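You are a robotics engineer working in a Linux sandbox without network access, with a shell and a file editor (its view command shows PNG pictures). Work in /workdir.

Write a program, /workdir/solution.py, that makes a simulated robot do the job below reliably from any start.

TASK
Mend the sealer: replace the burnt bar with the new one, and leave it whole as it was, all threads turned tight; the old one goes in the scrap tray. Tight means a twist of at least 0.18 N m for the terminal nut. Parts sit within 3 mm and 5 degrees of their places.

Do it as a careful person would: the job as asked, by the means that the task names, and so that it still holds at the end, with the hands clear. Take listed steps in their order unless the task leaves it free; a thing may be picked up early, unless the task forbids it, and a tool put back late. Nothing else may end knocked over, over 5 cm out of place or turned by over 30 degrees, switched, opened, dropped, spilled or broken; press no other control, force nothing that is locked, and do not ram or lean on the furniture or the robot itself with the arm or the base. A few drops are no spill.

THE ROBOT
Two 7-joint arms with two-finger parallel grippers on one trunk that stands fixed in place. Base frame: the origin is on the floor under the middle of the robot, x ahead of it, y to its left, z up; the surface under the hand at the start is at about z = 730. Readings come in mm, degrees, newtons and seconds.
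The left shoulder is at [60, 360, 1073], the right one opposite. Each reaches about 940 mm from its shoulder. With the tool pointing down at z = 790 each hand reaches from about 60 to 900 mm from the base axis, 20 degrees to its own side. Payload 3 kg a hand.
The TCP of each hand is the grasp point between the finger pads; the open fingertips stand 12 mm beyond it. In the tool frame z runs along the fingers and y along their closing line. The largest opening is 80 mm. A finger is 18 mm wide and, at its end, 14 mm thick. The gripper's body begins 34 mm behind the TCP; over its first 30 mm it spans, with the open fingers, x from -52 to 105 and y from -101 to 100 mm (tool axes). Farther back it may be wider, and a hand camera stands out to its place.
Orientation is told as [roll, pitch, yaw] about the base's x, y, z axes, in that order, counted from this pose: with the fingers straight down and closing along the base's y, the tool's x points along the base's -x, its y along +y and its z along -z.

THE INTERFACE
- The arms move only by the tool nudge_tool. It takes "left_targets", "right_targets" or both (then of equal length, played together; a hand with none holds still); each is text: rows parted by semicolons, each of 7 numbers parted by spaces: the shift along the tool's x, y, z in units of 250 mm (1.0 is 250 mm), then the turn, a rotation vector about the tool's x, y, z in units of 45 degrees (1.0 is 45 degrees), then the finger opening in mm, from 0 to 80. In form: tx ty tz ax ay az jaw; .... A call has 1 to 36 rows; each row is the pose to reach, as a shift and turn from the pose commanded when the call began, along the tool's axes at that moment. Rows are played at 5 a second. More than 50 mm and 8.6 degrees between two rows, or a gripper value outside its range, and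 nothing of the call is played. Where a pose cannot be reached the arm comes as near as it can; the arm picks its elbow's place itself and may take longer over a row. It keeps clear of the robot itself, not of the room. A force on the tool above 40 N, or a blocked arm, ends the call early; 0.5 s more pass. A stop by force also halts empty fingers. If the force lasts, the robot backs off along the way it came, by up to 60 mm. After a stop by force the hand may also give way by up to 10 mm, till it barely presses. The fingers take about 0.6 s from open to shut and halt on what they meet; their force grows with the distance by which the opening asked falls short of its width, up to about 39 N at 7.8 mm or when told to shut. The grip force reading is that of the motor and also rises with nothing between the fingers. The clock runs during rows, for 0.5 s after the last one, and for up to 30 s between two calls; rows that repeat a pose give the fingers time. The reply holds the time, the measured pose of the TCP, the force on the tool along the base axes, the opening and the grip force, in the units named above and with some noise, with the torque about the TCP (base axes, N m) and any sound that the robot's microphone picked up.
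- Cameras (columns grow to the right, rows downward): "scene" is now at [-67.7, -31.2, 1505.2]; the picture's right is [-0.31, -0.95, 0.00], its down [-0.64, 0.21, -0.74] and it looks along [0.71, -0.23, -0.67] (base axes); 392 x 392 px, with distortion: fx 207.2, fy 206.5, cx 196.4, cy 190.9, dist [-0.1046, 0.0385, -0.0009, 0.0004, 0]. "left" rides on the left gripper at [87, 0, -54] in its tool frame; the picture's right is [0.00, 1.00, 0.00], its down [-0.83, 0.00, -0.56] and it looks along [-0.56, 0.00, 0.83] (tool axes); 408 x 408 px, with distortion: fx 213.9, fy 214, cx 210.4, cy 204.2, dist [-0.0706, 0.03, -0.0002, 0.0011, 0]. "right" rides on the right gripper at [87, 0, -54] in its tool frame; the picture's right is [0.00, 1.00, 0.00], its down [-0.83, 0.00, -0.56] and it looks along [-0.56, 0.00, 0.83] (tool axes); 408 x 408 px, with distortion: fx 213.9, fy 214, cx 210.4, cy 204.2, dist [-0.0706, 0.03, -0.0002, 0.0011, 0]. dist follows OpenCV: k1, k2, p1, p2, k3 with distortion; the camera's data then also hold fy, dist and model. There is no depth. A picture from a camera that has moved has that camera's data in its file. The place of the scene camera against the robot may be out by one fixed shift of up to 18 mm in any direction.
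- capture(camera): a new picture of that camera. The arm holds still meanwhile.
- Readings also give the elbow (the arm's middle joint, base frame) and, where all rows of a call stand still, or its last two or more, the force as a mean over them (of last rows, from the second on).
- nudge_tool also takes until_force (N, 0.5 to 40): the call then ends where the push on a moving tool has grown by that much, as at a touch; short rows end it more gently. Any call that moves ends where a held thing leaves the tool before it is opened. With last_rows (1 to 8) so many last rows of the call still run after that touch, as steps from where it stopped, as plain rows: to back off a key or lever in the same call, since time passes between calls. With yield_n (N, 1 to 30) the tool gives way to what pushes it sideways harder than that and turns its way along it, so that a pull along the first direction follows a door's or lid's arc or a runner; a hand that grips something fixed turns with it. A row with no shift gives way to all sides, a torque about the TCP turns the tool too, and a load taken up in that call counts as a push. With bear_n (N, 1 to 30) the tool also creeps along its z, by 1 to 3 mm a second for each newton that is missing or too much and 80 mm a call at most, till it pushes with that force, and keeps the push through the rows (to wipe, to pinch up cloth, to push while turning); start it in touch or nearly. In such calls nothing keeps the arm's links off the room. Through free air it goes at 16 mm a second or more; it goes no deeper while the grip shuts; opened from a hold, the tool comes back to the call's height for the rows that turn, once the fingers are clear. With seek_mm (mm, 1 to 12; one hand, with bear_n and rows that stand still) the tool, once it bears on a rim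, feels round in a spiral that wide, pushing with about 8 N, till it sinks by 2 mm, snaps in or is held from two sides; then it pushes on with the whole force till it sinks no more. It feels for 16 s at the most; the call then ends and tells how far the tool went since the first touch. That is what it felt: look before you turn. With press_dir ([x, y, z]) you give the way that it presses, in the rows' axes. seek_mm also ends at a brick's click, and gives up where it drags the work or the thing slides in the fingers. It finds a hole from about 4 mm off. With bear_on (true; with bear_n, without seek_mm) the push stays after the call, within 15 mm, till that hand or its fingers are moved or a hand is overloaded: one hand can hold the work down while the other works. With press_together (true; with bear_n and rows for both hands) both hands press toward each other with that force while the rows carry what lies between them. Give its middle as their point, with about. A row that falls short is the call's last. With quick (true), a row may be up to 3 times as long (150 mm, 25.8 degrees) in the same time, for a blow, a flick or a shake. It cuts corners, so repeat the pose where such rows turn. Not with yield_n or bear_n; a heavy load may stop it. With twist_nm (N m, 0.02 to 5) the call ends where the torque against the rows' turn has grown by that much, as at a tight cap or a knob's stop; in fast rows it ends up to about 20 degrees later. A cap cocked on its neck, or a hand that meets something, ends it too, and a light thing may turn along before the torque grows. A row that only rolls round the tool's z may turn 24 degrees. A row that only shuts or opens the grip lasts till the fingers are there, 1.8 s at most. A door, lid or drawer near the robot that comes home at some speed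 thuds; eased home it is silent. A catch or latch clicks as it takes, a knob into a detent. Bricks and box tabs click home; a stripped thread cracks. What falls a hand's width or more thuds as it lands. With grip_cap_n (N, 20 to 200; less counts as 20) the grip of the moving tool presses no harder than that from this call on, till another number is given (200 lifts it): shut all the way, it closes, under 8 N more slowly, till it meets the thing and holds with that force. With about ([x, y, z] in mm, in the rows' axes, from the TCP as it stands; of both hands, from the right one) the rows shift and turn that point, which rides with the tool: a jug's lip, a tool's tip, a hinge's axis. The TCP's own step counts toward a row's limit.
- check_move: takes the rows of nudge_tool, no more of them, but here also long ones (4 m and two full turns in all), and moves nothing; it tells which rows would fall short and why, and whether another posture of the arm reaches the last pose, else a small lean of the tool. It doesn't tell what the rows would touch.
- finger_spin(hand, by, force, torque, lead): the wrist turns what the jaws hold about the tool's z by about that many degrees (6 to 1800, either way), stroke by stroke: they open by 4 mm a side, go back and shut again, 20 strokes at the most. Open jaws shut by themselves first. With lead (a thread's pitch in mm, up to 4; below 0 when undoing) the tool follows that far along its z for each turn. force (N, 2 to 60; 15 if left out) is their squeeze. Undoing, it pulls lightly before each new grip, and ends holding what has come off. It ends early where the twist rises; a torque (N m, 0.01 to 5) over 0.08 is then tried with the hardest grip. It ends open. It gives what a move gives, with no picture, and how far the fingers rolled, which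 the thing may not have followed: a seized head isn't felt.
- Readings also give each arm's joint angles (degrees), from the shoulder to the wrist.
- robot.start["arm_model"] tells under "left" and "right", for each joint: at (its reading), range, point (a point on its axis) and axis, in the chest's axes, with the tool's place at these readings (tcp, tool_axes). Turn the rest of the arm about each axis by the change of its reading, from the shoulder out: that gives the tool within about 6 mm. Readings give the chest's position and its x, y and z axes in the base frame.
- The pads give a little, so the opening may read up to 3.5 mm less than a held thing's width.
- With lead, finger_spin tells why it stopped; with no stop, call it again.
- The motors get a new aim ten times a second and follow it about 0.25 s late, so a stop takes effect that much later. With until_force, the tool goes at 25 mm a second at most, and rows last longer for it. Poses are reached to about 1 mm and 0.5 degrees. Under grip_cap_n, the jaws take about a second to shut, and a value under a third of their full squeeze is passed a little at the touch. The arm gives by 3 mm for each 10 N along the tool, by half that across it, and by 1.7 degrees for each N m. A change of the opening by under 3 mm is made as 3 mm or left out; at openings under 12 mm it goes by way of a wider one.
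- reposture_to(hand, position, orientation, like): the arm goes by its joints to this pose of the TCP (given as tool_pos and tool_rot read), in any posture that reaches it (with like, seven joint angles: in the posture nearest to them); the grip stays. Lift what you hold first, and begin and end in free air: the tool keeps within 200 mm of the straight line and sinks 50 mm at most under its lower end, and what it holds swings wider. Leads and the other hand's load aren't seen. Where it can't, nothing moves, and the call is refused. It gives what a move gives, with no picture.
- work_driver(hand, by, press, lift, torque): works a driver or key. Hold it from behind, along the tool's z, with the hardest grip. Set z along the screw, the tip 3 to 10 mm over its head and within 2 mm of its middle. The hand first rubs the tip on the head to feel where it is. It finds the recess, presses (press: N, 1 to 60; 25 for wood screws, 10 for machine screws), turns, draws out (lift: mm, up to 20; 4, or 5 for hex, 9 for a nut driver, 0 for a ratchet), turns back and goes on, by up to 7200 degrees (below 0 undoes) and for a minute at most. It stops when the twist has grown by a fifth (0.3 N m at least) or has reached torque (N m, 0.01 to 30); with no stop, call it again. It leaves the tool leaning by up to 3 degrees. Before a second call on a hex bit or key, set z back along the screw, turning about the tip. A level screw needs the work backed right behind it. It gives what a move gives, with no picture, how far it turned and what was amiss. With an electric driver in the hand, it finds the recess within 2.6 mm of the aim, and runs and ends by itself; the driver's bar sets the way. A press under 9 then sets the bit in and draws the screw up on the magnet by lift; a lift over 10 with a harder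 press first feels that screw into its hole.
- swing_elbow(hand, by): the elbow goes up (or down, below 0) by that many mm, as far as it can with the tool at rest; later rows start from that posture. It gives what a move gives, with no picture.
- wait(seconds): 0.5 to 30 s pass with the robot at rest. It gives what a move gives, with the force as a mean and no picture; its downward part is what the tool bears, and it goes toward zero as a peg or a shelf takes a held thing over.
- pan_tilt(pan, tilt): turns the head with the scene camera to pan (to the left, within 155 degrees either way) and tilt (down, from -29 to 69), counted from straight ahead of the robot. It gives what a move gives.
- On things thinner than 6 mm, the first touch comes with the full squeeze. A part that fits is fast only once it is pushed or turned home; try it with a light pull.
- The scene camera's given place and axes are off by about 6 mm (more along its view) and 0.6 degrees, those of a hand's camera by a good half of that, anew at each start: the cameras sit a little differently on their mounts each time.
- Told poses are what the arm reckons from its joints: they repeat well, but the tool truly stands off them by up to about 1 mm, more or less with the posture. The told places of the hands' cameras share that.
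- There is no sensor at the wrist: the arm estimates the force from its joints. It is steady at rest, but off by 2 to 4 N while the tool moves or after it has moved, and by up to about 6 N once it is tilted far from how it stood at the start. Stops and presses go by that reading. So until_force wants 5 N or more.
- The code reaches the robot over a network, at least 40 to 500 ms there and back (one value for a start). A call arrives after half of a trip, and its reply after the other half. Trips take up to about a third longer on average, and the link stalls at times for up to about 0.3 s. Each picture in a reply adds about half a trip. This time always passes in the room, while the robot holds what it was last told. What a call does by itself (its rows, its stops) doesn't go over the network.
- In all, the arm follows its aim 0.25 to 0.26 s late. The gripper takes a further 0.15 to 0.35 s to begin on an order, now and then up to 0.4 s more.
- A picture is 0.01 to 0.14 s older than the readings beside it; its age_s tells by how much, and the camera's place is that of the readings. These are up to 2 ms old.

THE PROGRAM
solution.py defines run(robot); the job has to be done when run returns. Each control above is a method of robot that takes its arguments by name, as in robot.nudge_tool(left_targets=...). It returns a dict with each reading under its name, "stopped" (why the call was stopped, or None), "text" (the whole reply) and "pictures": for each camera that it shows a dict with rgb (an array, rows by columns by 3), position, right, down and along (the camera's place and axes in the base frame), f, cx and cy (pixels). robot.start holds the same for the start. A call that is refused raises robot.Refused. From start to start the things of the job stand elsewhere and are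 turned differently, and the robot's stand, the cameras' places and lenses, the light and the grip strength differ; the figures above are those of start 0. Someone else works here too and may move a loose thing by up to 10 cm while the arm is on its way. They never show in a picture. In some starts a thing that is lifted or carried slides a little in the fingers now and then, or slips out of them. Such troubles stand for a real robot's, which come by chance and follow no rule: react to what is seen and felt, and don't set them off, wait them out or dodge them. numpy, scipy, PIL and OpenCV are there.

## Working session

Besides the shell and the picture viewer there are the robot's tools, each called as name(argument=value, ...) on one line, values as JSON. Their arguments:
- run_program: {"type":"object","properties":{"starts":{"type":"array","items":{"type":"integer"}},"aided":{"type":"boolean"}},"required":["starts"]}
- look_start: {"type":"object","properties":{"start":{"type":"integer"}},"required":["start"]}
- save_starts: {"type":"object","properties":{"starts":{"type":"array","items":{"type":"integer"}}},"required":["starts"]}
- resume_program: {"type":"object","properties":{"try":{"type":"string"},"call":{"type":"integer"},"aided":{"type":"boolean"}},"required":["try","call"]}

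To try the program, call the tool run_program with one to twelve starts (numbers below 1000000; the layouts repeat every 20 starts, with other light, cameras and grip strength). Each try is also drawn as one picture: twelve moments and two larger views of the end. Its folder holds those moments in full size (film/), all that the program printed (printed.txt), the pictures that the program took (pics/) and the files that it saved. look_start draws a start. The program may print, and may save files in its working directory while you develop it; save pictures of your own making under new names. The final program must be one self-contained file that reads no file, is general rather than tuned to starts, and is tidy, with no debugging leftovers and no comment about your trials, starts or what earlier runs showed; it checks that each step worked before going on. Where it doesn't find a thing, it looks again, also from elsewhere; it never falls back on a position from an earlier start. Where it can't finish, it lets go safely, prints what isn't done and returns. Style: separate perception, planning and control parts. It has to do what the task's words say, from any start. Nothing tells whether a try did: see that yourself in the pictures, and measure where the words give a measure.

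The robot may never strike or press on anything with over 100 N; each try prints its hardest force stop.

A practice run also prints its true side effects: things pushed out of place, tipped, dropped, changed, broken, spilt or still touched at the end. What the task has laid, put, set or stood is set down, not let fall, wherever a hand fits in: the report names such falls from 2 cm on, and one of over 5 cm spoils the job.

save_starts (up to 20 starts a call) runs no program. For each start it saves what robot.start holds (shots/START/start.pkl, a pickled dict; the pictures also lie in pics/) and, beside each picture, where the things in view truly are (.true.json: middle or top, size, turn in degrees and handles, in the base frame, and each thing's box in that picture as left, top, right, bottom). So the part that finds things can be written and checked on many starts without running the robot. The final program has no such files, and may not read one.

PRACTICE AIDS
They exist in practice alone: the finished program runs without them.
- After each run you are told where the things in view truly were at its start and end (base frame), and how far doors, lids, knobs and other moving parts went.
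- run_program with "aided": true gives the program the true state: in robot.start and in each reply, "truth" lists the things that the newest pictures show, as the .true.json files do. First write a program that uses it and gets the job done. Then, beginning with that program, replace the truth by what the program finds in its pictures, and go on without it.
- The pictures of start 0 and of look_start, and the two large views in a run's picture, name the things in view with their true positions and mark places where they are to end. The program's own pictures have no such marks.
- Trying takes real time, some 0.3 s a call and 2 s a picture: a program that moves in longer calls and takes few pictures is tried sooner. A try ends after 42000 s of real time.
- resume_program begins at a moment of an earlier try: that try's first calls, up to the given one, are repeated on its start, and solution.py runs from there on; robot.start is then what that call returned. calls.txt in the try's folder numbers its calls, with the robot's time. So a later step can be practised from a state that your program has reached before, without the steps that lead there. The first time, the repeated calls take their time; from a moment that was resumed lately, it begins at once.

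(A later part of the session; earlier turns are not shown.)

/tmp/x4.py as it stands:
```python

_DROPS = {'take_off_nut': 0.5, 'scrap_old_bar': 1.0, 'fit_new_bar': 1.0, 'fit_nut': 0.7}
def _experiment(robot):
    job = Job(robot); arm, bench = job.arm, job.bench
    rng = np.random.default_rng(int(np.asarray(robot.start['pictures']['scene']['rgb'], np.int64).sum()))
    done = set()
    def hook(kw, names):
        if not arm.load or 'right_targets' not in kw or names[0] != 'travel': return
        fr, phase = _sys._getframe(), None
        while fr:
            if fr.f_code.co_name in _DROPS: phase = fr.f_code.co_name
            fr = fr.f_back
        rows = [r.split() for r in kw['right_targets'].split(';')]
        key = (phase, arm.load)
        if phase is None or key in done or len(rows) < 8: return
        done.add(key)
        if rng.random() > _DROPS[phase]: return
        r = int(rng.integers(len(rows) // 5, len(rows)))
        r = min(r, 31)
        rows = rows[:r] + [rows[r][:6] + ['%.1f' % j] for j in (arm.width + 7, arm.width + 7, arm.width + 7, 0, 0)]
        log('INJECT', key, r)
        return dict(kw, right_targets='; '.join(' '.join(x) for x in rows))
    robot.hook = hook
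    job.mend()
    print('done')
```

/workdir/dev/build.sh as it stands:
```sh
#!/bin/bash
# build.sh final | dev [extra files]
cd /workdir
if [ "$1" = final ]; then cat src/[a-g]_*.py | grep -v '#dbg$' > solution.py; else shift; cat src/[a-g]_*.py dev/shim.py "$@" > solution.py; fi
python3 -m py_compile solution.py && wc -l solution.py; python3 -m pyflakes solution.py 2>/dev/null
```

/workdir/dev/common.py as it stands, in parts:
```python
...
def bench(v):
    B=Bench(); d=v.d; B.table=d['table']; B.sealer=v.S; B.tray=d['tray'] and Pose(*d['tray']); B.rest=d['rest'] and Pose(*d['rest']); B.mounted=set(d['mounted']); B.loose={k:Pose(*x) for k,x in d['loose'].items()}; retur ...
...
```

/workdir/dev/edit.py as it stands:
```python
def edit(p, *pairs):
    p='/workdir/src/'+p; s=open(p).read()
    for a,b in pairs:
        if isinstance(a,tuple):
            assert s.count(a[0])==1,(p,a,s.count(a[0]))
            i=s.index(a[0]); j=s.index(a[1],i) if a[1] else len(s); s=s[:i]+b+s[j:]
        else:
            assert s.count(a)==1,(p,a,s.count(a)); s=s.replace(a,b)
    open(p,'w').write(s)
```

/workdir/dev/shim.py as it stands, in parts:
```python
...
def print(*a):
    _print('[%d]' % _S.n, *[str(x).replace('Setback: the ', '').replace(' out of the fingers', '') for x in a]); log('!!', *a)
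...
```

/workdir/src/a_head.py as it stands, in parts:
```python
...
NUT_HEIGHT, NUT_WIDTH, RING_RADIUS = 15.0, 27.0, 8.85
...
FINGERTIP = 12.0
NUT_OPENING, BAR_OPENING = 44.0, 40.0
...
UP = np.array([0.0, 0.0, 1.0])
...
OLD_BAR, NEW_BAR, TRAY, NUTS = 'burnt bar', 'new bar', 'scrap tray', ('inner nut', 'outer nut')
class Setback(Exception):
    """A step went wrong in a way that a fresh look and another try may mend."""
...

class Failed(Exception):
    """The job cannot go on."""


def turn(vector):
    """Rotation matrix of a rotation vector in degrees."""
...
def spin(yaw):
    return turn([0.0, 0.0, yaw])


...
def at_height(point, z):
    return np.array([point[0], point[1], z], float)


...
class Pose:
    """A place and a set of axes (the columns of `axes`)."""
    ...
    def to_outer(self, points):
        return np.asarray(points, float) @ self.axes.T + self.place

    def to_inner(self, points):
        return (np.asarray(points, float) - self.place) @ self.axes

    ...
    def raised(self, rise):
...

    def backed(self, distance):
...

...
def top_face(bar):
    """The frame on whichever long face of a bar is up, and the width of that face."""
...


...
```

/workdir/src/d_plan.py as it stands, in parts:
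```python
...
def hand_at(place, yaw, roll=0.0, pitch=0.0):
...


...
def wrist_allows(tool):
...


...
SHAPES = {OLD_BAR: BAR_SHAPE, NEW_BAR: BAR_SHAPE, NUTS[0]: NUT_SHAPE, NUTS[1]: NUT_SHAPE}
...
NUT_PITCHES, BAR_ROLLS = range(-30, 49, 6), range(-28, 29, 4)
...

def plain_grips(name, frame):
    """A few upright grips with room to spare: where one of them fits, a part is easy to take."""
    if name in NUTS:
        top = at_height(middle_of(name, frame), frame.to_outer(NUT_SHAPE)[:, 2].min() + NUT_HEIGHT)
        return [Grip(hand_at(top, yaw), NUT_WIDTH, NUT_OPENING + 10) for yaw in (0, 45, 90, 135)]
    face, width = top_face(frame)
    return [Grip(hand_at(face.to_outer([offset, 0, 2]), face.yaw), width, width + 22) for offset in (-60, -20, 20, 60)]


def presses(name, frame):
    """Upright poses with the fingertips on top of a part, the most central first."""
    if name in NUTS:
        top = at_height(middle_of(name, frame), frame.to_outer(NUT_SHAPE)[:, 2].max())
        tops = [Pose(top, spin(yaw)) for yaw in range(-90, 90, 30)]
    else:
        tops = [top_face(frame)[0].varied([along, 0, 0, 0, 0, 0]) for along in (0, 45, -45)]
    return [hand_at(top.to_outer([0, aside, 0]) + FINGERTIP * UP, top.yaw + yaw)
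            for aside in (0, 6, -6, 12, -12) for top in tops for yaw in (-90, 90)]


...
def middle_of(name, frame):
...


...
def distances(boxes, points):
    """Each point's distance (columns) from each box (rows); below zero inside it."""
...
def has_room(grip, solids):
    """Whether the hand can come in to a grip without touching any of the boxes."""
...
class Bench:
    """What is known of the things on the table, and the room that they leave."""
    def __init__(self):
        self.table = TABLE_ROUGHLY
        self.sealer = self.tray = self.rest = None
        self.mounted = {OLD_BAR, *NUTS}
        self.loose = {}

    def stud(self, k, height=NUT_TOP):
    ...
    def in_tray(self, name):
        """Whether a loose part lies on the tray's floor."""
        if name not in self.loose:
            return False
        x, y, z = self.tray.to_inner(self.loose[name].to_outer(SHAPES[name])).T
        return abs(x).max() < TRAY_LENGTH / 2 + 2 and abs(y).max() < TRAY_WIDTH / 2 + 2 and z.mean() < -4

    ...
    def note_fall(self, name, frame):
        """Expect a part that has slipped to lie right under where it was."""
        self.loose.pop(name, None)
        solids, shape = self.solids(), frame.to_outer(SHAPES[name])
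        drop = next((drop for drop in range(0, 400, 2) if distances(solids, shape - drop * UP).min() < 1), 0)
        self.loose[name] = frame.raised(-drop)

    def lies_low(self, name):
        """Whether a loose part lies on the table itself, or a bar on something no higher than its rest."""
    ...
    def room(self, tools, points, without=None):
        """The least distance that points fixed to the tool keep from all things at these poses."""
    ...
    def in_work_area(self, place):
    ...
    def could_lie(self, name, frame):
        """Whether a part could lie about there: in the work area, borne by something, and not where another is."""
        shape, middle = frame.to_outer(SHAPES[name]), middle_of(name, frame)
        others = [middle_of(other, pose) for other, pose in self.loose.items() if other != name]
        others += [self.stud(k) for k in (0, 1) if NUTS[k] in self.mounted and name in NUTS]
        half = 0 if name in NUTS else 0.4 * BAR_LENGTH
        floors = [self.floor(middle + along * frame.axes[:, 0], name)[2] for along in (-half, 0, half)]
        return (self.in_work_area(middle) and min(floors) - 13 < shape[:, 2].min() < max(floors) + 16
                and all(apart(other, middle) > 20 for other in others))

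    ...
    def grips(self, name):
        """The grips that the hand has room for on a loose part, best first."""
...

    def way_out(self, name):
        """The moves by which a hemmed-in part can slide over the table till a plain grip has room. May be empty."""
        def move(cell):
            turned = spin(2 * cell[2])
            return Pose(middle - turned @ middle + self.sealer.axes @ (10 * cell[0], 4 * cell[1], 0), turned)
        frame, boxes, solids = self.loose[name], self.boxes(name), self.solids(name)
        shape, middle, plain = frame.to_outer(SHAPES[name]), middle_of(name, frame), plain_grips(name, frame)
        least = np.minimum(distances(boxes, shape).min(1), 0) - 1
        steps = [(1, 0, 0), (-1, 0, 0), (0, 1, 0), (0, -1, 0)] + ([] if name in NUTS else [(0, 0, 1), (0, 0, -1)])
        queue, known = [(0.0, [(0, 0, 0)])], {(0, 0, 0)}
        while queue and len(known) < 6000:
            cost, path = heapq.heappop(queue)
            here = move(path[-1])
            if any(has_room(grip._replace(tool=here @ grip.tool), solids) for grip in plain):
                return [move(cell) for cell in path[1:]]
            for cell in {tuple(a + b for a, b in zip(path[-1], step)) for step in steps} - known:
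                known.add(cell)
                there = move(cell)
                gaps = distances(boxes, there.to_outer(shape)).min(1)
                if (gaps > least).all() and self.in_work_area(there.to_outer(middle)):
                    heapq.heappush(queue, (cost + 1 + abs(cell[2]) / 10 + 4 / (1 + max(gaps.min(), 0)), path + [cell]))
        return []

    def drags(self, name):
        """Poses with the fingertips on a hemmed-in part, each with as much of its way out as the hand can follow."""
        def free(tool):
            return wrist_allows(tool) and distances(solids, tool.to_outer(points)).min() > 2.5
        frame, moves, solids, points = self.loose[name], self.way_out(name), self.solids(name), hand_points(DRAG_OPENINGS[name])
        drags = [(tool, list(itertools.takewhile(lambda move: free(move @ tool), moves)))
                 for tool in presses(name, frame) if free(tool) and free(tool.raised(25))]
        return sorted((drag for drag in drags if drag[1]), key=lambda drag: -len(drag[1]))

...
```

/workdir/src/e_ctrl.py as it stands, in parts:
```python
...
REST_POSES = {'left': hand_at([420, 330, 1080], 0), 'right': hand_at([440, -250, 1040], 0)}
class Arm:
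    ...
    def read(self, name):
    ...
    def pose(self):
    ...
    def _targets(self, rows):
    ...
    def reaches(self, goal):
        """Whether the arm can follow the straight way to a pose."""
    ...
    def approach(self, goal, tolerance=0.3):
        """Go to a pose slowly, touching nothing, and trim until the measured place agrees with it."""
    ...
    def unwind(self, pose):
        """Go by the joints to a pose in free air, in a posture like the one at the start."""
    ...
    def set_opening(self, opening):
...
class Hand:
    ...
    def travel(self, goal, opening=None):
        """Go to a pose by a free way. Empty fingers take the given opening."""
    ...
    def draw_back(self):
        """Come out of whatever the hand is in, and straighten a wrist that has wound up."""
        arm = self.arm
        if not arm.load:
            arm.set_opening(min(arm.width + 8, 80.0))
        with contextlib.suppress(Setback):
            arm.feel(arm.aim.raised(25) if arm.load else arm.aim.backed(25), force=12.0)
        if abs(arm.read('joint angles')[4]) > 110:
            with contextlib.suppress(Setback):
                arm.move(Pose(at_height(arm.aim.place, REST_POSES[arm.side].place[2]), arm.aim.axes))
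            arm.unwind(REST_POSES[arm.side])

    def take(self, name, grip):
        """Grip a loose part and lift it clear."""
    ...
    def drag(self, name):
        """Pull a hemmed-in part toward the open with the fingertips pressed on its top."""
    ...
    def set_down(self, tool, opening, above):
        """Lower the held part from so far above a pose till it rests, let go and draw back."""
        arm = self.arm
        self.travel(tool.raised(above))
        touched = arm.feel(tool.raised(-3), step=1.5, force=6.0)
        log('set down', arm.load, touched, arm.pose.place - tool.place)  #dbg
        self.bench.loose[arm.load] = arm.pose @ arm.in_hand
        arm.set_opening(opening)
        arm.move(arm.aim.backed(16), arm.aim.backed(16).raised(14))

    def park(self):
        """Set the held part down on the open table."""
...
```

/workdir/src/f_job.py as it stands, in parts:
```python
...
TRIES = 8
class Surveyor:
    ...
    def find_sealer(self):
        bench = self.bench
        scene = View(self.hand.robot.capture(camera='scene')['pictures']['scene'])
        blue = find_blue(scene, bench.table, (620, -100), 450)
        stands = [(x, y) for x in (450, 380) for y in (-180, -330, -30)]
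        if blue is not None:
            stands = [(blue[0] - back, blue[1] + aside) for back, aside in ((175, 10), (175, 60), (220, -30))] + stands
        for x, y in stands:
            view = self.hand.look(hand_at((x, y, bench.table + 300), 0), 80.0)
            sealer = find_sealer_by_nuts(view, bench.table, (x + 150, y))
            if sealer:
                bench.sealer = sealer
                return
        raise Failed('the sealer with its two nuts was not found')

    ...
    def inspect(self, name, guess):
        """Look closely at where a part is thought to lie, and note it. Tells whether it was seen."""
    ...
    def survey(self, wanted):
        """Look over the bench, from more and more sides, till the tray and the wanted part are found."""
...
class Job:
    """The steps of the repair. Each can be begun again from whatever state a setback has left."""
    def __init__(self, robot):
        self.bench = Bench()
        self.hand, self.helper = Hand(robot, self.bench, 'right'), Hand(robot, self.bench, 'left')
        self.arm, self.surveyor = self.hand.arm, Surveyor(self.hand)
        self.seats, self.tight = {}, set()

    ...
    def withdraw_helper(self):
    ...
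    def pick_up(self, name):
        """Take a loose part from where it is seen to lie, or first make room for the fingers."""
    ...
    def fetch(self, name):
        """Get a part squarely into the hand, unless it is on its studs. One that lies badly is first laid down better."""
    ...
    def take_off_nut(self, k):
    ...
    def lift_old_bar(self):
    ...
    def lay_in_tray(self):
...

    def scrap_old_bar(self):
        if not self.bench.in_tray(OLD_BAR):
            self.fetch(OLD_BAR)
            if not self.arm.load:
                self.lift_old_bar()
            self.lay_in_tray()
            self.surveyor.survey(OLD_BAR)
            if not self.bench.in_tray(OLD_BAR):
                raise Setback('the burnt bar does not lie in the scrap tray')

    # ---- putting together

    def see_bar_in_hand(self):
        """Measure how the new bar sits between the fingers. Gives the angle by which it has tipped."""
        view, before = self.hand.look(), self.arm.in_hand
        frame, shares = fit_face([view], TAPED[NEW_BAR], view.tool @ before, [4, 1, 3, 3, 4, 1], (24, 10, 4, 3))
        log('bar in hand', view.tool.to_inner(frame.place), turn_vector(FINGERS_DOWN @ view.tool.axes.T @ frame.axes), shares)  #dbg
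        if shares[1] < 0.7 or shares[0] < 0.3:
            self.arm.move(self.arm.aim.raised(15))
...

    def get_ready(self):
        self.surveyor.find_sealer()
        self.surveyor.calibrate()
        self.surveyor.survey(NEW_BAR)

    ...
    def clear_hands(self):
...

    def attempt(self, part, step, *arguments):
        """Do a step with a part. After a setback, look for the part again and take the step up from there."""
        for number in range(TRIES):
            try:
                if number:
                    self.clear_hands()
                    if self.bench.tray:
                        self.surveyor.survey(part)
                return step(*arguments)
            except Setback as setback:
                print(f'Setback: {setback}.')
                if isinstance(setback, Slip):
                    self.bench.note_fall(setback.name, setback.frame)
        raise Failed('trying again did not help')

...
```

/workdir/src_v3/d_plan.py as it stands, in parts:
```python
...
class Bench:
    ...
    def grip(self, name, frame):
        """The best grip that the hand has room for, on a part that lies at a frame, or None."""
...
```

View /workdir/v/bar.png

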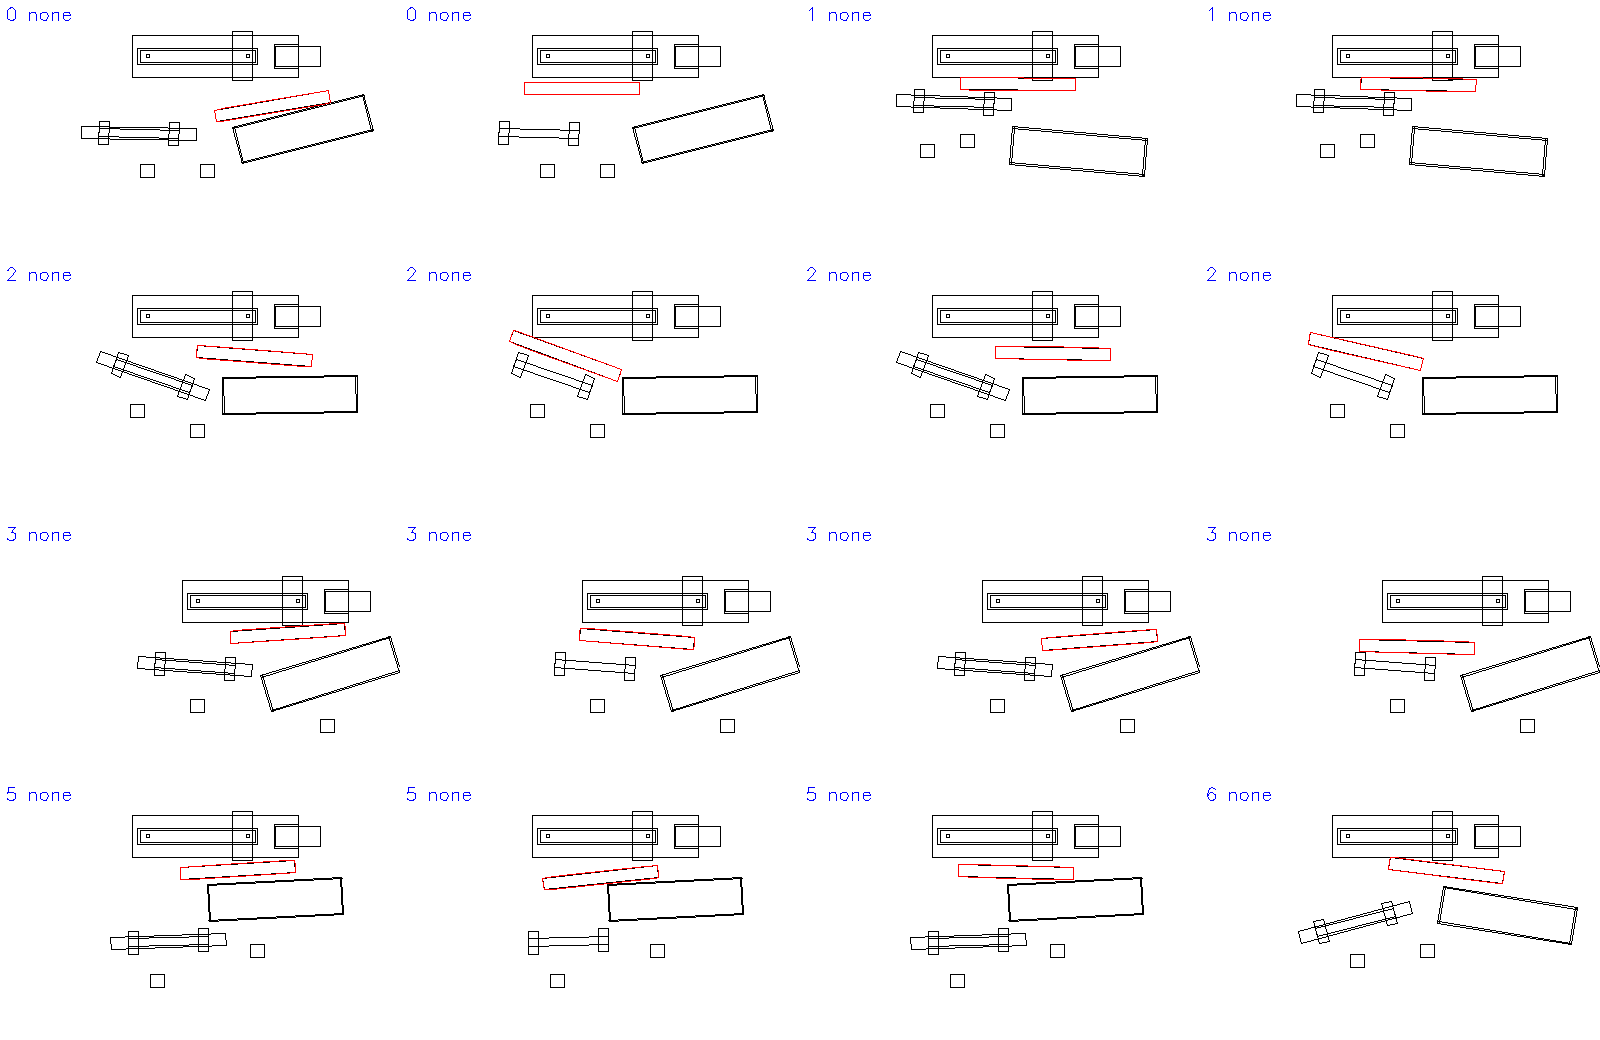

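```bash
cd /workdir; python3 - <<'E'
import sys; sys.path.insert(0,'dev')
from edit import edit
edit('d_plan.py',
("for offset in (-60, -20, 20, 60)]","for offset in (-90, -45, 0, 45, 90)]"),
(("    def way_out(self, name):","    def drags(self, name):"),'''    def way_out(self, name):
        """The moves by which a hemmed-in part can slide over the table till a plain grip has room. May be empty."""
        def move(cell):
            turned = spin(2 * cell[2])
            return Pose(middle - turned @ middle + self.sealer.axes @ (10 * cell[0], 4 * cell[1], 0), turned)

        def steps_to_open(there):
            x, y, _ = self.sealer.to_inner(there.to_outer([grip.tool.place for grip in plain])).T
            return max(min((160 - x.max()) / 10, (150 - abs(y).max()) / 4), 0)
        frame, boxes, solids = self.loose[name], self.boxes(name), self.solids(name)
        shape, middle, plain = frame.to_outer(SHAPES[name]), middle_of(name, frame), plain_grips(name, frame)
        least = np.minimum(distances(boxes, shape).min(1), 0) - 1
        steps = [(1, 0, 0), (-1, 0, 0), (0, 1, 0), (0, -1, 0)] + ([] if name in NUTS else [(0, 0, 1), (0, 0, -1)])
        queue, known = [(0.0, 0.0, [(0, 0, 0)])], {(0, 0, 0)}
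        while queue and len(known) < 8000:
            _, cost, path = heapq.heappop(queue)
            here = move(path[-1])
            if any(has_room(grip._replace(tool=here @ grip.tool), solids) for grip in plain):
                return [move(cell) for cell in path[1:]]
            for cell in {tuple(a + b for a, b in zip(path[-1], step)) for step in steps} - known:
                known.add(cell)
                there = move(cell)
                gaps = distances(boxes, there.to_outer(shape)).min(1)
                if (gaps > least).all() and self.in_work_area(there.to_outer(middle)):
                    total = cost + 1 + abs(cell[2]) / 10 + 4 / (1 + max(gaps.min(), 0))
                    heapq.heappush(queue, (total + 2.5 * (name not in NUTS) * steps_to_open(there), total, path + [cell]))
        return []

'''))
E
time timeout 550 python3 /tmp/b4.py bar 1
```

```text
bar Counter({'none': 41, '0 drags': 35, '1 drags': 4}) 6.454749822616577
real	4m1.667s
user	3m58.729s
sys	0m0.803s
```

View /workdir/v/bar.png

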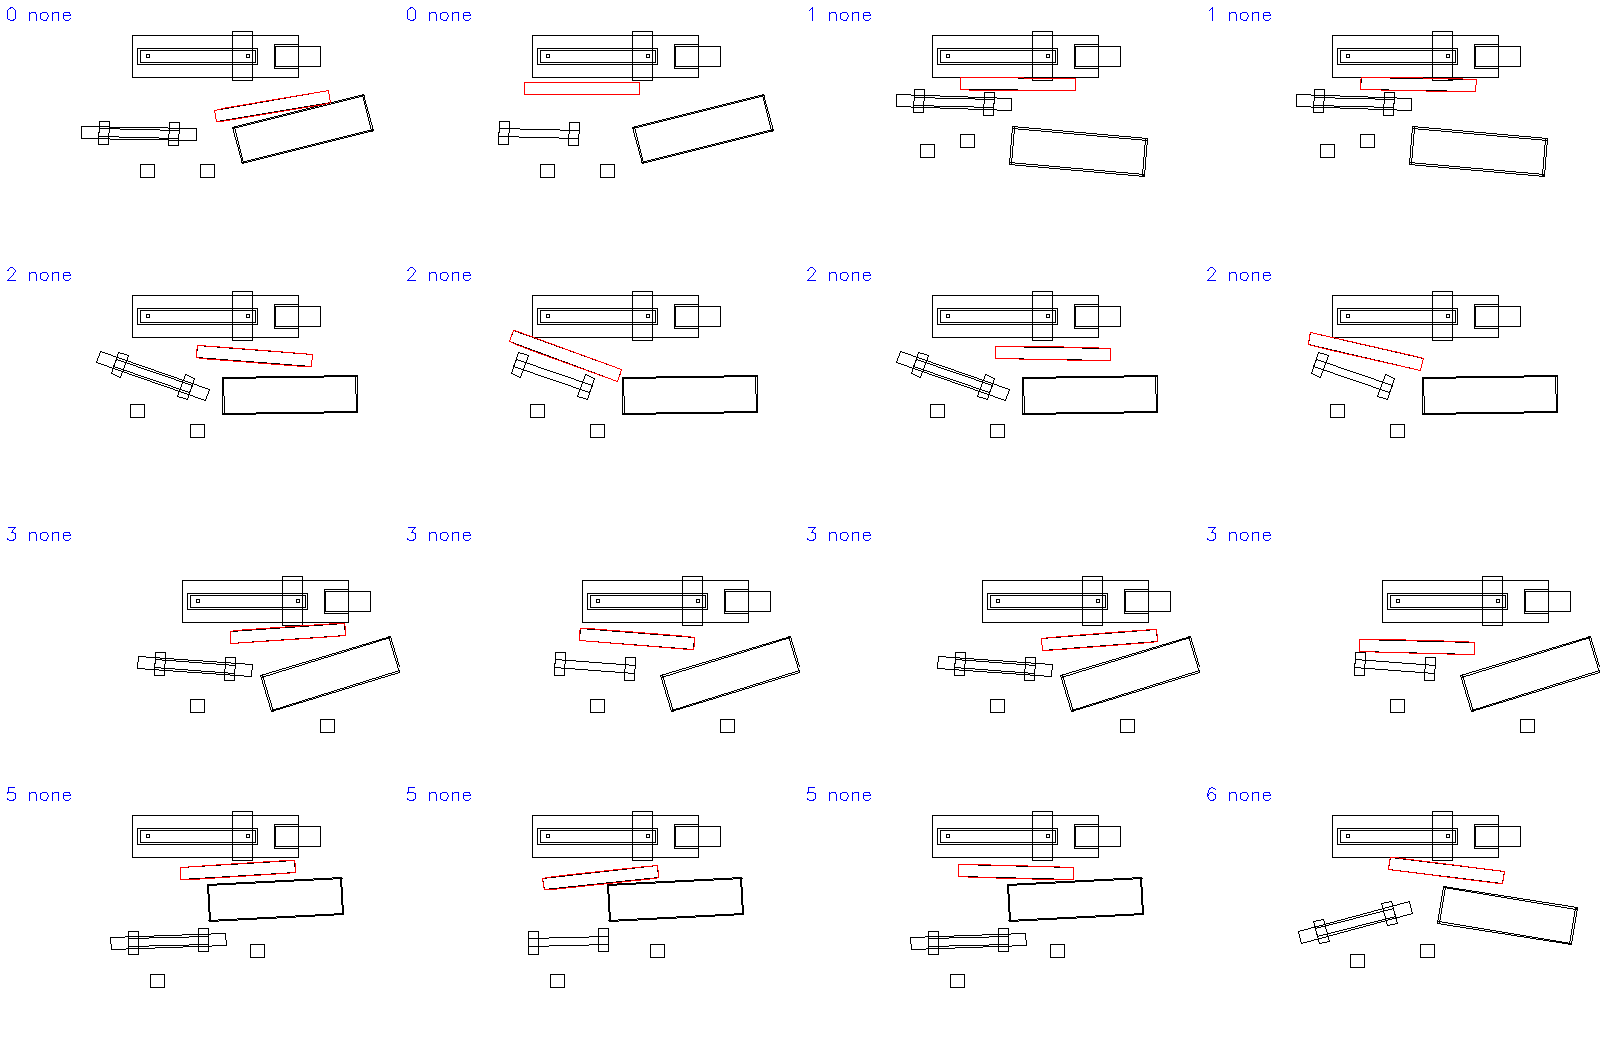

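```bash
cd /workdir; sed -i 's/face.to_outer(\[offset, 0, 2\])/face.to_outer([offset, 0, 4.5])/' src/d_plan.py; time timeout 550 python3 /tmp/b4.py bar 1
```

```text
bar Counter({'1 drags': 36, '0 drags': 35, 'none': 7, '3 drags': 1, '2 drags': 1}) 3.3668739795684814
real	0m50.892s
user	0m48.604s
sys	0m1.926s
```

View /workdir/v/bar.png

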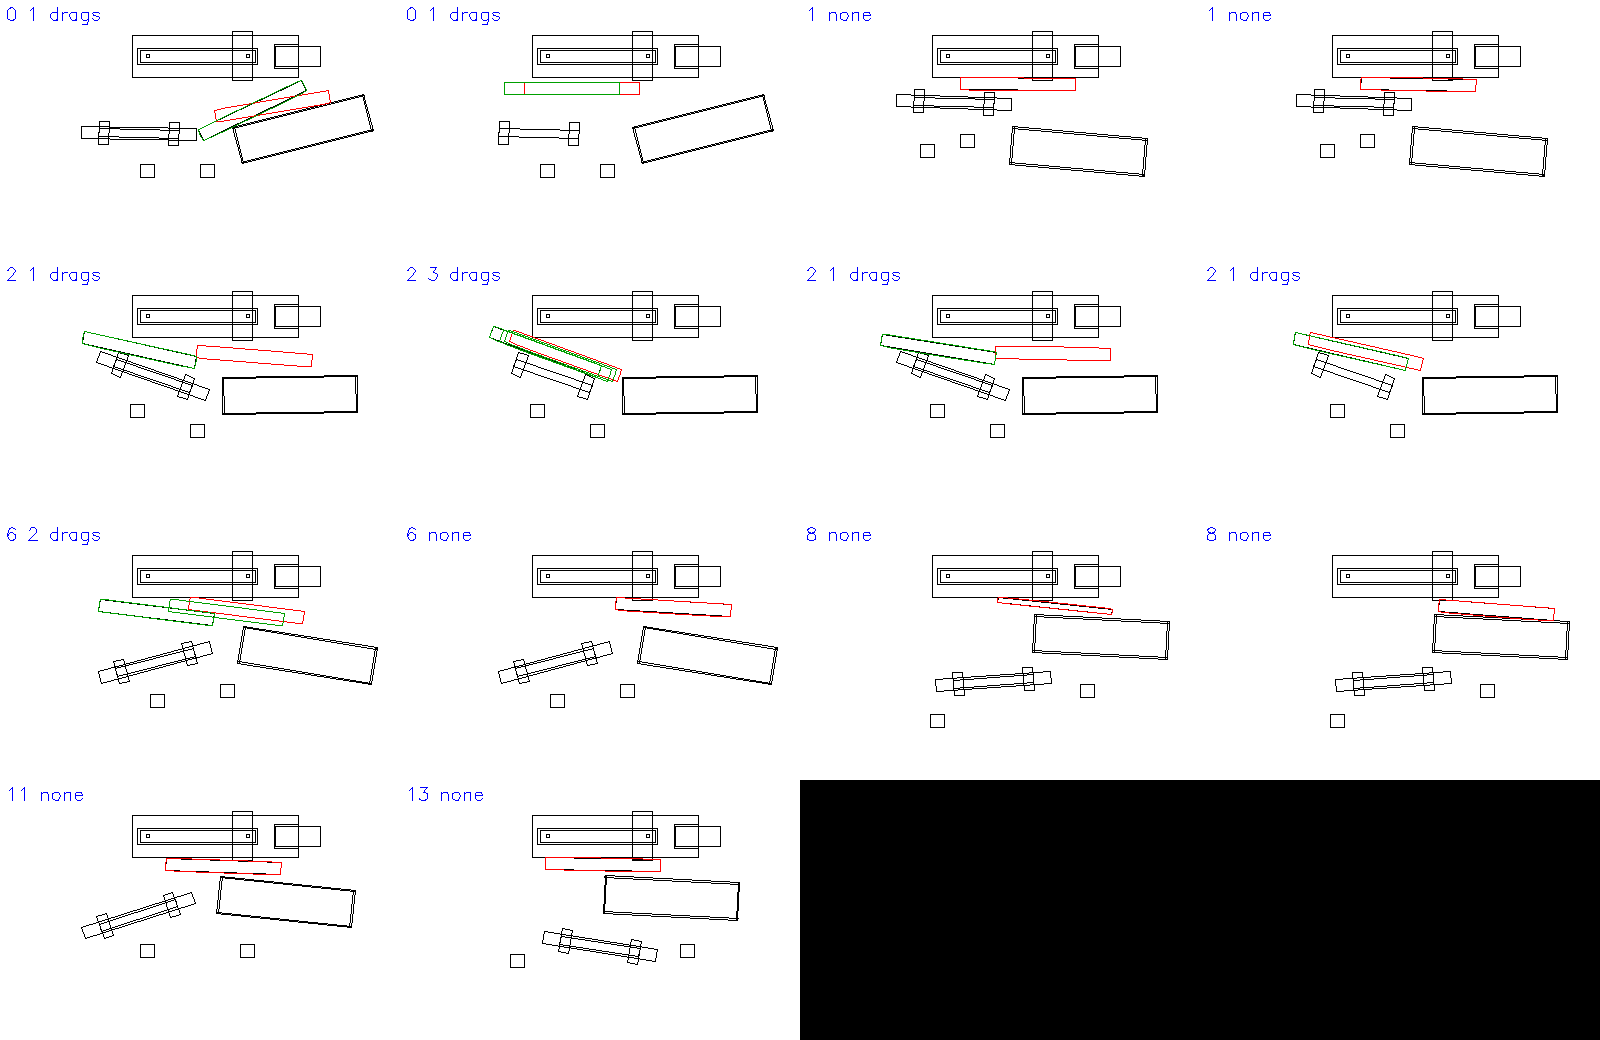

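```bash
cd /workdir; cat dev/shim.py; python3 - <<'E'
import sys; sys.path.insert(0,'dev')
from edit import edit
edit('d_plan.py',
('''    """Upright poses with the fingertips on top of a part, the most central first."""''','''    """Poses with the fingertips on top of a part, the most upright and central first."""'''),
('''    return [hand_at(top.to_outer([0, aside, 0]) + FINGERTIP * UP, top.yaw + yaw)
            for aside in (0, 6, -6, 12, -12) for top in tops for yaw in (-90, 90)]''',
'''    return [hand_at(top.to_outer([0, aside, 0.15 * abs(pitch)]), top.yaw + yaw, 0, pitch).backed(FINGERTIP)
            for pitch in (0, 14, -14) for aside in (0, 6, -6) for top in tops for yaw in (-90, 90)]'''))
E
timeout 550 python3 /tmp/b4.py bar 1;  timeout 550 python3 /tmp/b4.py nut 1
```

```text
# ---- development only
import pickle as _pickle, traceback as _tb, sys as _sys
np.set_printoptions(precision=2, suppress=True, linewidth=220)
_print = print
def _fmt(x):
    if isinstance(x, (float, np.floating)): return '%.2f' % x
    if isinstance(x, (tuple, list)): return '(' + ' '.join(_fmt(y) for y in x) + ')'
    return str(x)
def log(*a): _print('   #', *[_fmt(x) for x in a], file=_S.log, flush=True)
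def print(*a):
    _print('[%d]' % _S.n, *[str(x).replace('Setback: the ', '').replace(' out of the fingers', '') for x in a]); log('!!', *a)
class _Spy:
    def __init__(s, robot):
        s._r = robot; s.start = robot.start; s.Refused = robot.Refused; s.n = 0; s.log = open('trace.txt', 'w'); s.job = None; s.last = robot.start; s.hook = None
    def __getattr__(s, name):
        f = getattr(s._r, name)
        def call(**kw):
            fr = _sys._getframe(1); names = []
            while fr is not None and len(names) < 9:
                if fr.f_code.co_name not in ('play', 'move', 'call', 'run', '_run', 'mend', 'attempt', '<listcomp>', '<genexpr>', '<module>') and fr.f_code.co_filename == call.__code__.co_filename: names.append(fr.f_code.co_name)
                fr = fr.f_back
            if s.hook and name == 'nudge_tool': kw = s.hook(kw, names) or kw
            r = f(**kw)
            if name == 'check_move': return r
            s.n += 1; full = r
            if name == 'capture': r = dict(s.last, **{k: r.get(k) for k in ('pictures', 'truth', 'stopped')}, text='')
            s.last = r
            opt = {k: v for k, v in kw.items() if 'targets' not in k}
            st = (r.get('stopped') or '').split('; the comm')[0][-70:]
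            known = ('time_s', 'left_', 'right_', 'chest', 'head pan', 'right joints', 'left joints', 'stopped')
            x = [l[:200] for l in r['text'].split('\n') if l and not l.startswith(known)]
            _print(s.n, '%.1f' % r['time_s'], name[:5], '<'.join(names[:4]), opt or '', r['right_tool_pos'], r['right_tool_rot'], 'F', r['right_force'], 'T', r['right_ft_torque'][2], 'w', r['right_width'], 'j', r['right_joint angles'][4:6], st, x or '', file=s.log, flush=True)
            if name == 'capture':
                j = s.job; P = lambda p: p and (p.place, p.axes); ro, pi, ya = r['right_tool_rot']
                _pickle.dump(dict(pic=r['pictures'][kw['camera']], p=np.array(r['right_tool_pos']), R=hand_axes(ya, ro, pi),
                                  w=r['right_width'], truth=r.get('truth'), corr=j and P(j.hand.correction), table=j and j.bench.table,
                                  sealer=j and P(j.bench.sealer), who=names, tray=j and P(j.bench.tray), rest=j and P(j.bench.rest), mounted=j and set(j.bench.mounted),
                                  loose=j and {k: P(v) for k, v in j.bench.loose.items()}, load=j and j.arm.load, in_hand=j and P(j.arm.in_hand)), open('c%03d.pkl' % s.n, 'wb'))
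            return full
        return call
_run = run
_init = Job.__init__
def _spy_init(self, robot):
    _init(self, robot); robot.job = self
Job.__init__ = _spy_init
def run(robot):
    global _S
    _S = _Spy(robot)
    try:
        globals().get('_experiment', _run)(_S)
    except Exception:
        print(_tb.format_exc()[-330:]); log(_tb.format_exc())
bar Counter({'1 drags': 44, '0 drags': 35, '2 drags': 1}) 4.324087381362915
nut Counter({'0 drags': 74, '1 drags': 4, 'none': 2}) 0.9938044548034668
```

```bash
cd /workdir; cat > /tmp/x5.py <<'E'

def _experiment(robot):
    job = Job(robot); arm, bench, hand = job.arm, job.bench, job.hand
    job.helper.arm.move(REST_POSES['left'], step=30.0)
    job.get_ready()
    print('reach', arm.reaches(hand_at([1200, -100, 800], 0)), arm.reaches(hand_at([500, -100, 900], 0)))
    print(robot.check_move(**arm._targets([(hand_at([1200, -100, 800], 0), 80)]))['text'][:300])
    arm.unwind(REST_POSES['right']); print('unwound', arm.pose.place, arm.read('joint angles'))
    job.pick_up(NEW_BAR); hand.park(); job.surveyor.inspect(NEW_BAR, bench.loose[NEW_BAR])
    def trial(name, d, rot, which):
        f = bench.loose[name]; m = middle_of(name, f)
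        n = 12
        moves = [Pose(m - spin(rot * t) @ m + t * np.array(d), spin(rot * t)) for t in np.arange(1, n + 1) / n]
        bench.drags = lambda name: [(t, moves) for t in presses(name, f)[which:] if wrist_allows(t)]
        hand.drag(name)
        want = bench.loose[name]
        job.surveyor.inspect(name, want)
        print(name, which, 'moved', bench.loose[name].place - f.place, bench.loose[name].yaw - f.yaw, 'wanted', want.place - f.place, rot)
    trial(NEW_BAR, (-10, 60, 0), 8, 0)
    trial(NEW_BAR, (10, -60, 0), -8, 18 + 6 + 2)
    job.take_off_nut(1); job.surveyor.inspect(NUTS[1], bench.loose[NUTS[1]])
    trial(NUTS[1], (-10, 30, 0), 0, 0)
E
dev/build.sh dev /tmp/x5.py
```

```text
1801 solution.py
```

run_program(starts=[0,4], aided=true)

```text
start 0: the program ran to its end; ended at 266 s after 133 calls; force stops 0; side effects: none; picture: runs/026_start0/film.png
truly, at the start (base frame, mm): new bar middle [533.0, -28.0, 747.0], turned -91.0 degrees; terminal nut middle [688.0, -45.0, 811.0], turned -90.0 degrees; terminal nut middle [688.0, -245.0, 811.0], turned -90.0 degrees; burnt bar middle [688.0, -145.0, 799.0], turned -90.0 degrees; sealer scrap top [542.0, -356.0, 734.0], turned -76.0 degrees; sealer press arm middle [688.0, -348.0, 987.0], turned to 100.0 degrees (shut 0.0, open 100.0); bar rest middle [533.0, -28.0, 736.0], turned -91.0 degrees; scrap tray middle [542.0, -356.0, 741.0], turned -76.0 degrees; thumb nut middle [568.0, 220.0, 737.0], turned -90.0 degrees; filling funnel middle [708.0, 190.0, 782.0], turned -90.0 degrees; bag sealer middle [685.0, -181.0, 788.0], turned -90.0 degrees; funnel rest middle [708.0, 190.0, 745.0], turned -90.0 degrees; ring arm middle [553.0, 348.0, 738.0], turned 0.0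 degrees
truly, at the end (base frame, mm): new bar middle [440.0, -43.0, 735.0], turned -88.0 degrees; terminal nut middle [348.0, -17.0, 737.0], turned 25.0 degrees; terminal nut middle [688.0, -245.0, 811.0], turned -90.0 degrees; burnt bar middle [688.0, -145.0, 799.0], turned -90.0 degrees; sealer scrap top [542.0, -356.0, 734.0], turned -76.0 degrees; bar rest middle [533.0, -28.0, 736.0], turned -91.0 degrees; thumb nut middle [568.0, 220.0, 737.0], turned -90.0 degrees; ring arm middle [553.0, 348.0, 738.0], turned 0.0 degrees; bag sealer middle [685.0, -181.0, 788.0], turned -90.0 degrees; spacer sleeve middle [633.0, 475.0, 797.0], turned -90.0 degrees; scrap tray middle [542.0, -356.0, 741.0], turned -76.0 degrees; bag spout middle [578.0, 545.0, 763.0], turned -90.0 degrees; filling funnel middle [708.0, 190.0, 782.0], turned -90.0 degrees; funnel rest middle [708.0, 190.0, 745.0], turned -90.0 degrees; filling stand base middle [688.0, 350.0, 819.0], turned -90.0 degrees
truly, parts that move: sealer press arm turns from 0 (shut) to 100 (open) degrees: 100 at the start, 100 to 100 on the way, 100 at the end
[31] reach False True
[31] right hand would fall short: row 1 (row 1: the arm is stretched; short by 481.0 mm and 19.0 degrees; no clear posture reaches the last pose from here)
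[32] unwound [ 439.8 -250.3 1040.2] [9.4, -24.9, 6.5, 148.9, 3.4, 55.7, 13.7]
[58] new bar 0 moved [-8.2  56.3   0.58] 7.242363706854917 wanted [-10.  60.   0.] 8
[66] new bar 26 moved [ 10.79 -53.48  -1.27] -5.713394715341138 wanted [ 10. -60.   0.] -8
[109] outer nut 0 moved [-9.69 29.56  0.05] 0.0 wanted [-10.  30.   0.] 0

start 4: the program ran to its end; ended at 272 s after 139 calls; force stops 0; side effects: none; picture: runs/026_start4/film.png
truly, at the start (base frame, mm): new bar middle [528.0, -97.0, 747.0], turned -89.0 degrees; terminal nut middle [688.0, -95.0, 811.0], turned -90.0 degrees; terminal nut middle [688.0, -295.0, 811.0], turned -90.0 degrees; burnt bar middle [688.0, -195.0, 799.0], turned -90.0 degrees; sealer scrap top [531.0, -404.0, 734.0], turned -73.0 degrees; sealer press arm middle [688.0, -398.0, 987.0], turned to 100.0 degrees (shut 0.0, open 100.0); filling funnel middle [708.0, 140.0, 782.0], turned -90.0 degrees; bar rest middle [528.0, -97.0, 736.0], turned -89.0 degrees; scrap tray middle [531.0, -404.0, 741.0], turned -73.0 degrees; funnel rest middle [708.0, 140.0, 745.0], turned -90.0 degrees; thumb nut middle [568.0, 170.0, 737.0], turned -90.0 degrees; bag sealer middle [685.0, -231.0, 788.0], turned -90.0 degrees; sealer leaflet middle [902.0, -194.0, 863.0], turned -93.0 degrees; filling stand base middle [688.0, 300.0, 819.0], turned -90.0 degrees; ring arm middle [553.0, 298.0, 738.0], turned 0.0 degrees
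truly, at the end (base frame, mm): new bar middle [439.0, -97.0, 735.0], turned -89.0 degrees; terminal nut middle [349.0, -65.0, 737.0], turned 27.0 degrees; terminal nut middle [688.0, -295.0, 811.0], turned -90.0 degrees; burnt bar middle [688.0, -195.0, 799.0], turned -90.0 degrees; sealer scrap top [531.0, -404.0, 734.0], turned -73.0 degrees; bar rest middle [528.0, -97.0, 736.0], turned -89.0 degrees; thumb nut middle [568.0, 170.0, 737.0], turned -90.0 degrees; spacer sleeve middle [633.0, 425.0, 797.0], turned -90.0 degrees; ring arm middle [553.0, 298.0, 738.0], turned 0.0 degrees; bag sealer middle [685.0, -231.0, 788.0], turned -90.0 degrees; bag spout middle [578.0, 495.0, 763.0], turned -90.0 degrees; scrap tray middle [531.0, -404.0, 741.0], turned -73.0 degrees; filling funnel middle [708.0, 140.0, 782.0], turned -90.0 degrees; funnel rest middle [708.0, 140.0, 745.0], turned -90.0 degrees; filling stand base middle [688.0, 300.0, 819.0], turned -90.0 degrees
truly, parts that move: sealer press arm turns from 0 (shut) to 100 (open) degrees: 100 at the start, 100 to 100 on the way, 100 at the end
[31] reach False True
[31] right hand would fall short: row 1 (row 1: the arm is stretched; short by 471.0 mm and 18.0 degrees; no clear posture reaches the last pose from here)
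[32] unwound [ 439.8 -250.2 1040. ] [5.9, -24.9, 9.9, 148.6, 5.2, 56.2, 11.7]
[56] new bar 0 moved [-9.44 56.09  0.22] 6.944027100136665 wanted [-10.  60.   0.] 8
[64] new bar 26 moved [  9.87 -58.77  -0.58] -6.771773740392803 wanted [ 10. -60.   0.] -8
[115] outer nut 0 moved [-8.97 29.15  0.25] 0.0 wanted [-10.  30.   0.] 0
```

```bash
cd /workdir; cp -r src src_v4; python3 - <<'E'
import sys; sys.path.insert(0,'dev')
from edit import edit
edit('a_head.py',('''class Failed(Exception):
    """The job cannot go on."""


''',''))
edit('d_plan.py',
('def plain_grips(name, frame):\n    """A few upright grips with room to spare: where one of them fits, a part is easy to take."""','def plain_grips(name, frame, slack):\n    """A few upright grips with room to spare: where one of them fits, a part is easy to take."""'),
("NUT_WIDTH, NUT_OPENING + 10) for yaw","NUT_WIDTH, NUT_WIDTH + slack) for yaw"),
("width, width + 22) for offset","width, width + slack) for offset"),
("        shape, middle, plain = frame.to_outer(SHAPES[name]), middle_of(name, frame), plain_grips(name, frame)\n",
 "        shape, middle = frame.to_outer(SHAPES[name]), middle_of(name, frame)\n        plain = plain_grips(name, frame, 10 if self.in_tray(name) else 22)\n"),
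("        self.loose = {}\n","        self.loose, self.fallen = {}, set()\n"),
("        self.loose[name] = frame.raised(-drop)\n","        self.loose[name] = frame.raised(-drop)\n        self.fallen.add(name)\n"),
("        if name not in self.loose:\n            return False\n        x, y, z = self.tray","        if name not in self.loose or not self.tray:\n            return False\n        x, y, z = self.tray"),
)
edit('e_ctrl.py',
("        self.bench.loose[arm.load] = arm.pose @ arm.in_hand\n","        self.bench.loose[arm.load] = arm.pose @ arm.in_hand\n        self.bench.fallen.discard(arm.load)\n"),
('''            with contextlib.suppress(Setback):
                arm.move(Pose(at_height(arm.aim.place, REST_POSES[arm.side].place[2]), arm.aim.axes))
            arm.unwind(REST_POSES[arm.side])''','''            with contextlib.suppress(Setback):
                arm.move(Pose(at_height(arm.aim.place, REST_POSES[arm.side].place[2]), arm.aim.axes))
            with contextlib.suppress(self.robot.Refused):
                arm.unwind(REST_POSES[arm.side])'''))
edit('f_job.py',
("raise Failed('the sealer with","raise Setback('the sealer with"),
("        self.bench = Bench()\n        self.hand,","        self.robot, self.bench = robot, Bench()\n        self.hand,"),
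(("    def scrap_old_bar(self):","    # ---- putting together"),'''    def scrap_old_bar(self):
        """Lay the burnt bar in the tray. If it has only fallen in, lay it in again where the fingers fit."""
        bench = self.bench
        if bench.in_tray(OLD_BAR) and not (OLD_BAR in bench.fallen and (any(bench.grips(OLD_BAR)) or bench.drags(OLD_BAR))):
            return
        self.fetch(OLD_BAR)
        if not self.arm.load:
            self.lift_old_bar()
        self.lay_in_tray()
        self.surveyor.survey(OLD_BAR)
        if not bench.in_tray(OLD_BAR):
            raise Setback('the burnt bar does not lie in the scrap tray')

'''),
("    def get_ready(self):\n","    def get_ready(self):\n        self.helper.arm.move(REST_POSES['left'], step=30.0)\n"),
(("    def attempt(self, part, step, *arguments):",None),'''    def let_go(self):
        """Set down whatever is held and take both hands clear."""
        for _ in range(3):
            with contextlib.suppress(Setback, self.robot.Refused):
                self.clear_hands()
                if self.arm.load:
                    self.hand.park()
                return self.hand.travel(REST_POSES['right'])

    def attempt(self, part, step, *arguments):
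        """Do a step with a part and tell whether it worked. After a setback, look for the part again and go on from there."""
        for number in range(TRIES):
            try:
                if number:
                    self.clear_hands()
                    if self.bench.tray:
                        self.surveyor.survey(part)
                step(*arguments)
                return True
            except (Setback, self.robot.Refused) as setback:
                print(f'Setback: {setback}.')
                if isinstance(setback, Slip):
                    self.bench.note_fall(setback.name, setback.frame)
        self.let_go()
        return False

    def mend(self):
        mounted = self.bench.mounted
        if not self.attempt(NEW_BAR, self.get_ready):
            return
        for k in (0, 1):
            self.attempt(NUTS[k], self.take_off_nut, k)
        if mounted.isdisjoint(NUTS):
            self.attempt(OLD_BAR, self.scrap_old_bar)
        if OLD_BAR not in mounted:
            if self.attempt(NEW_BAR, self.fit_new_bar):
                for k in (1, 0):
                    self.attempt(NUTS[k], self.fit_nut, k)
            self.attempt(OLD_BAR, self.check_tray)

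    def undone(self):
        done = {'the burnt bar is not in the scrap tray': self.bench.in_tray(OLD_BAR),
                'the new bar is not on the sealer': NEW_BAR in self.bench.mounted,
                **{f'the {nut} has not been tightened': nut in self.tight for nut in NUTS}}
        return [lack for lack, is_done in done.items() if not is_done]


def run(robot):
    job = Job(robot)
    job.mend()
    print(f'Not done: {"; ".join(job.undone())}.' if job.undone() else 'The sealer is mended.')
'''))
E
sed -i "s/    print('done')/    print('done', job.undone())/" /tmp/x4.py
cat > /tmp/x6.py <<'E'

def _experiment(robot):
    job = Job(robot); arm, bench, hand = job.arm, job.bench, job.hand
    job.get_ready()
    job.pick_up(NEW_BAR)
    right, left = job.arm, job.helper.arm
    middle = bench.sealer.to_outer([110, 0, 150]) + 220 * bench.front
    hand.travel(hand_at(middle, 0)); right.move(hand_at(middle, 0, 90))
    bar = right.pose @ right.in_hand
    face, w = top_face(bar); face = face if face.axes[0, 0] > 0 else face.turned([0, 0, 180])
    tool = face @ hand_at([60, 0, 1], 0)
    left.move(tool.backed(150), tool.backed(35), opening=30, step=25.0); left.approach(tool, .6); left.grip(NEW_BAR, bar, 10)
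    right.set_opening(60); right.move(right.aim.backed(80), hand_at(middle + [0, -200, 60], 0))
    globals()['BAR_ROLLS'], keep = [0], BAR_ROLLS
    job.withdraw_helper()
    globals()['BAR_ROLLS'] = keep
    print('on edge', bench.loose[NEW_BAR].place, bench.loose[NEW_BAR].axes[:, 2])
    print(job.attempt(NEW_BAR, job.fetch, NEW_BAR), arm.in_hand.place, arm.in_hand.axes[:, 2])
    print(job.see_bar_in_hand())
    job.let_go(); print(job.undone())
E
dev/build.sh dev /tmp/x6.py
```

```text
1825 solution.py
```

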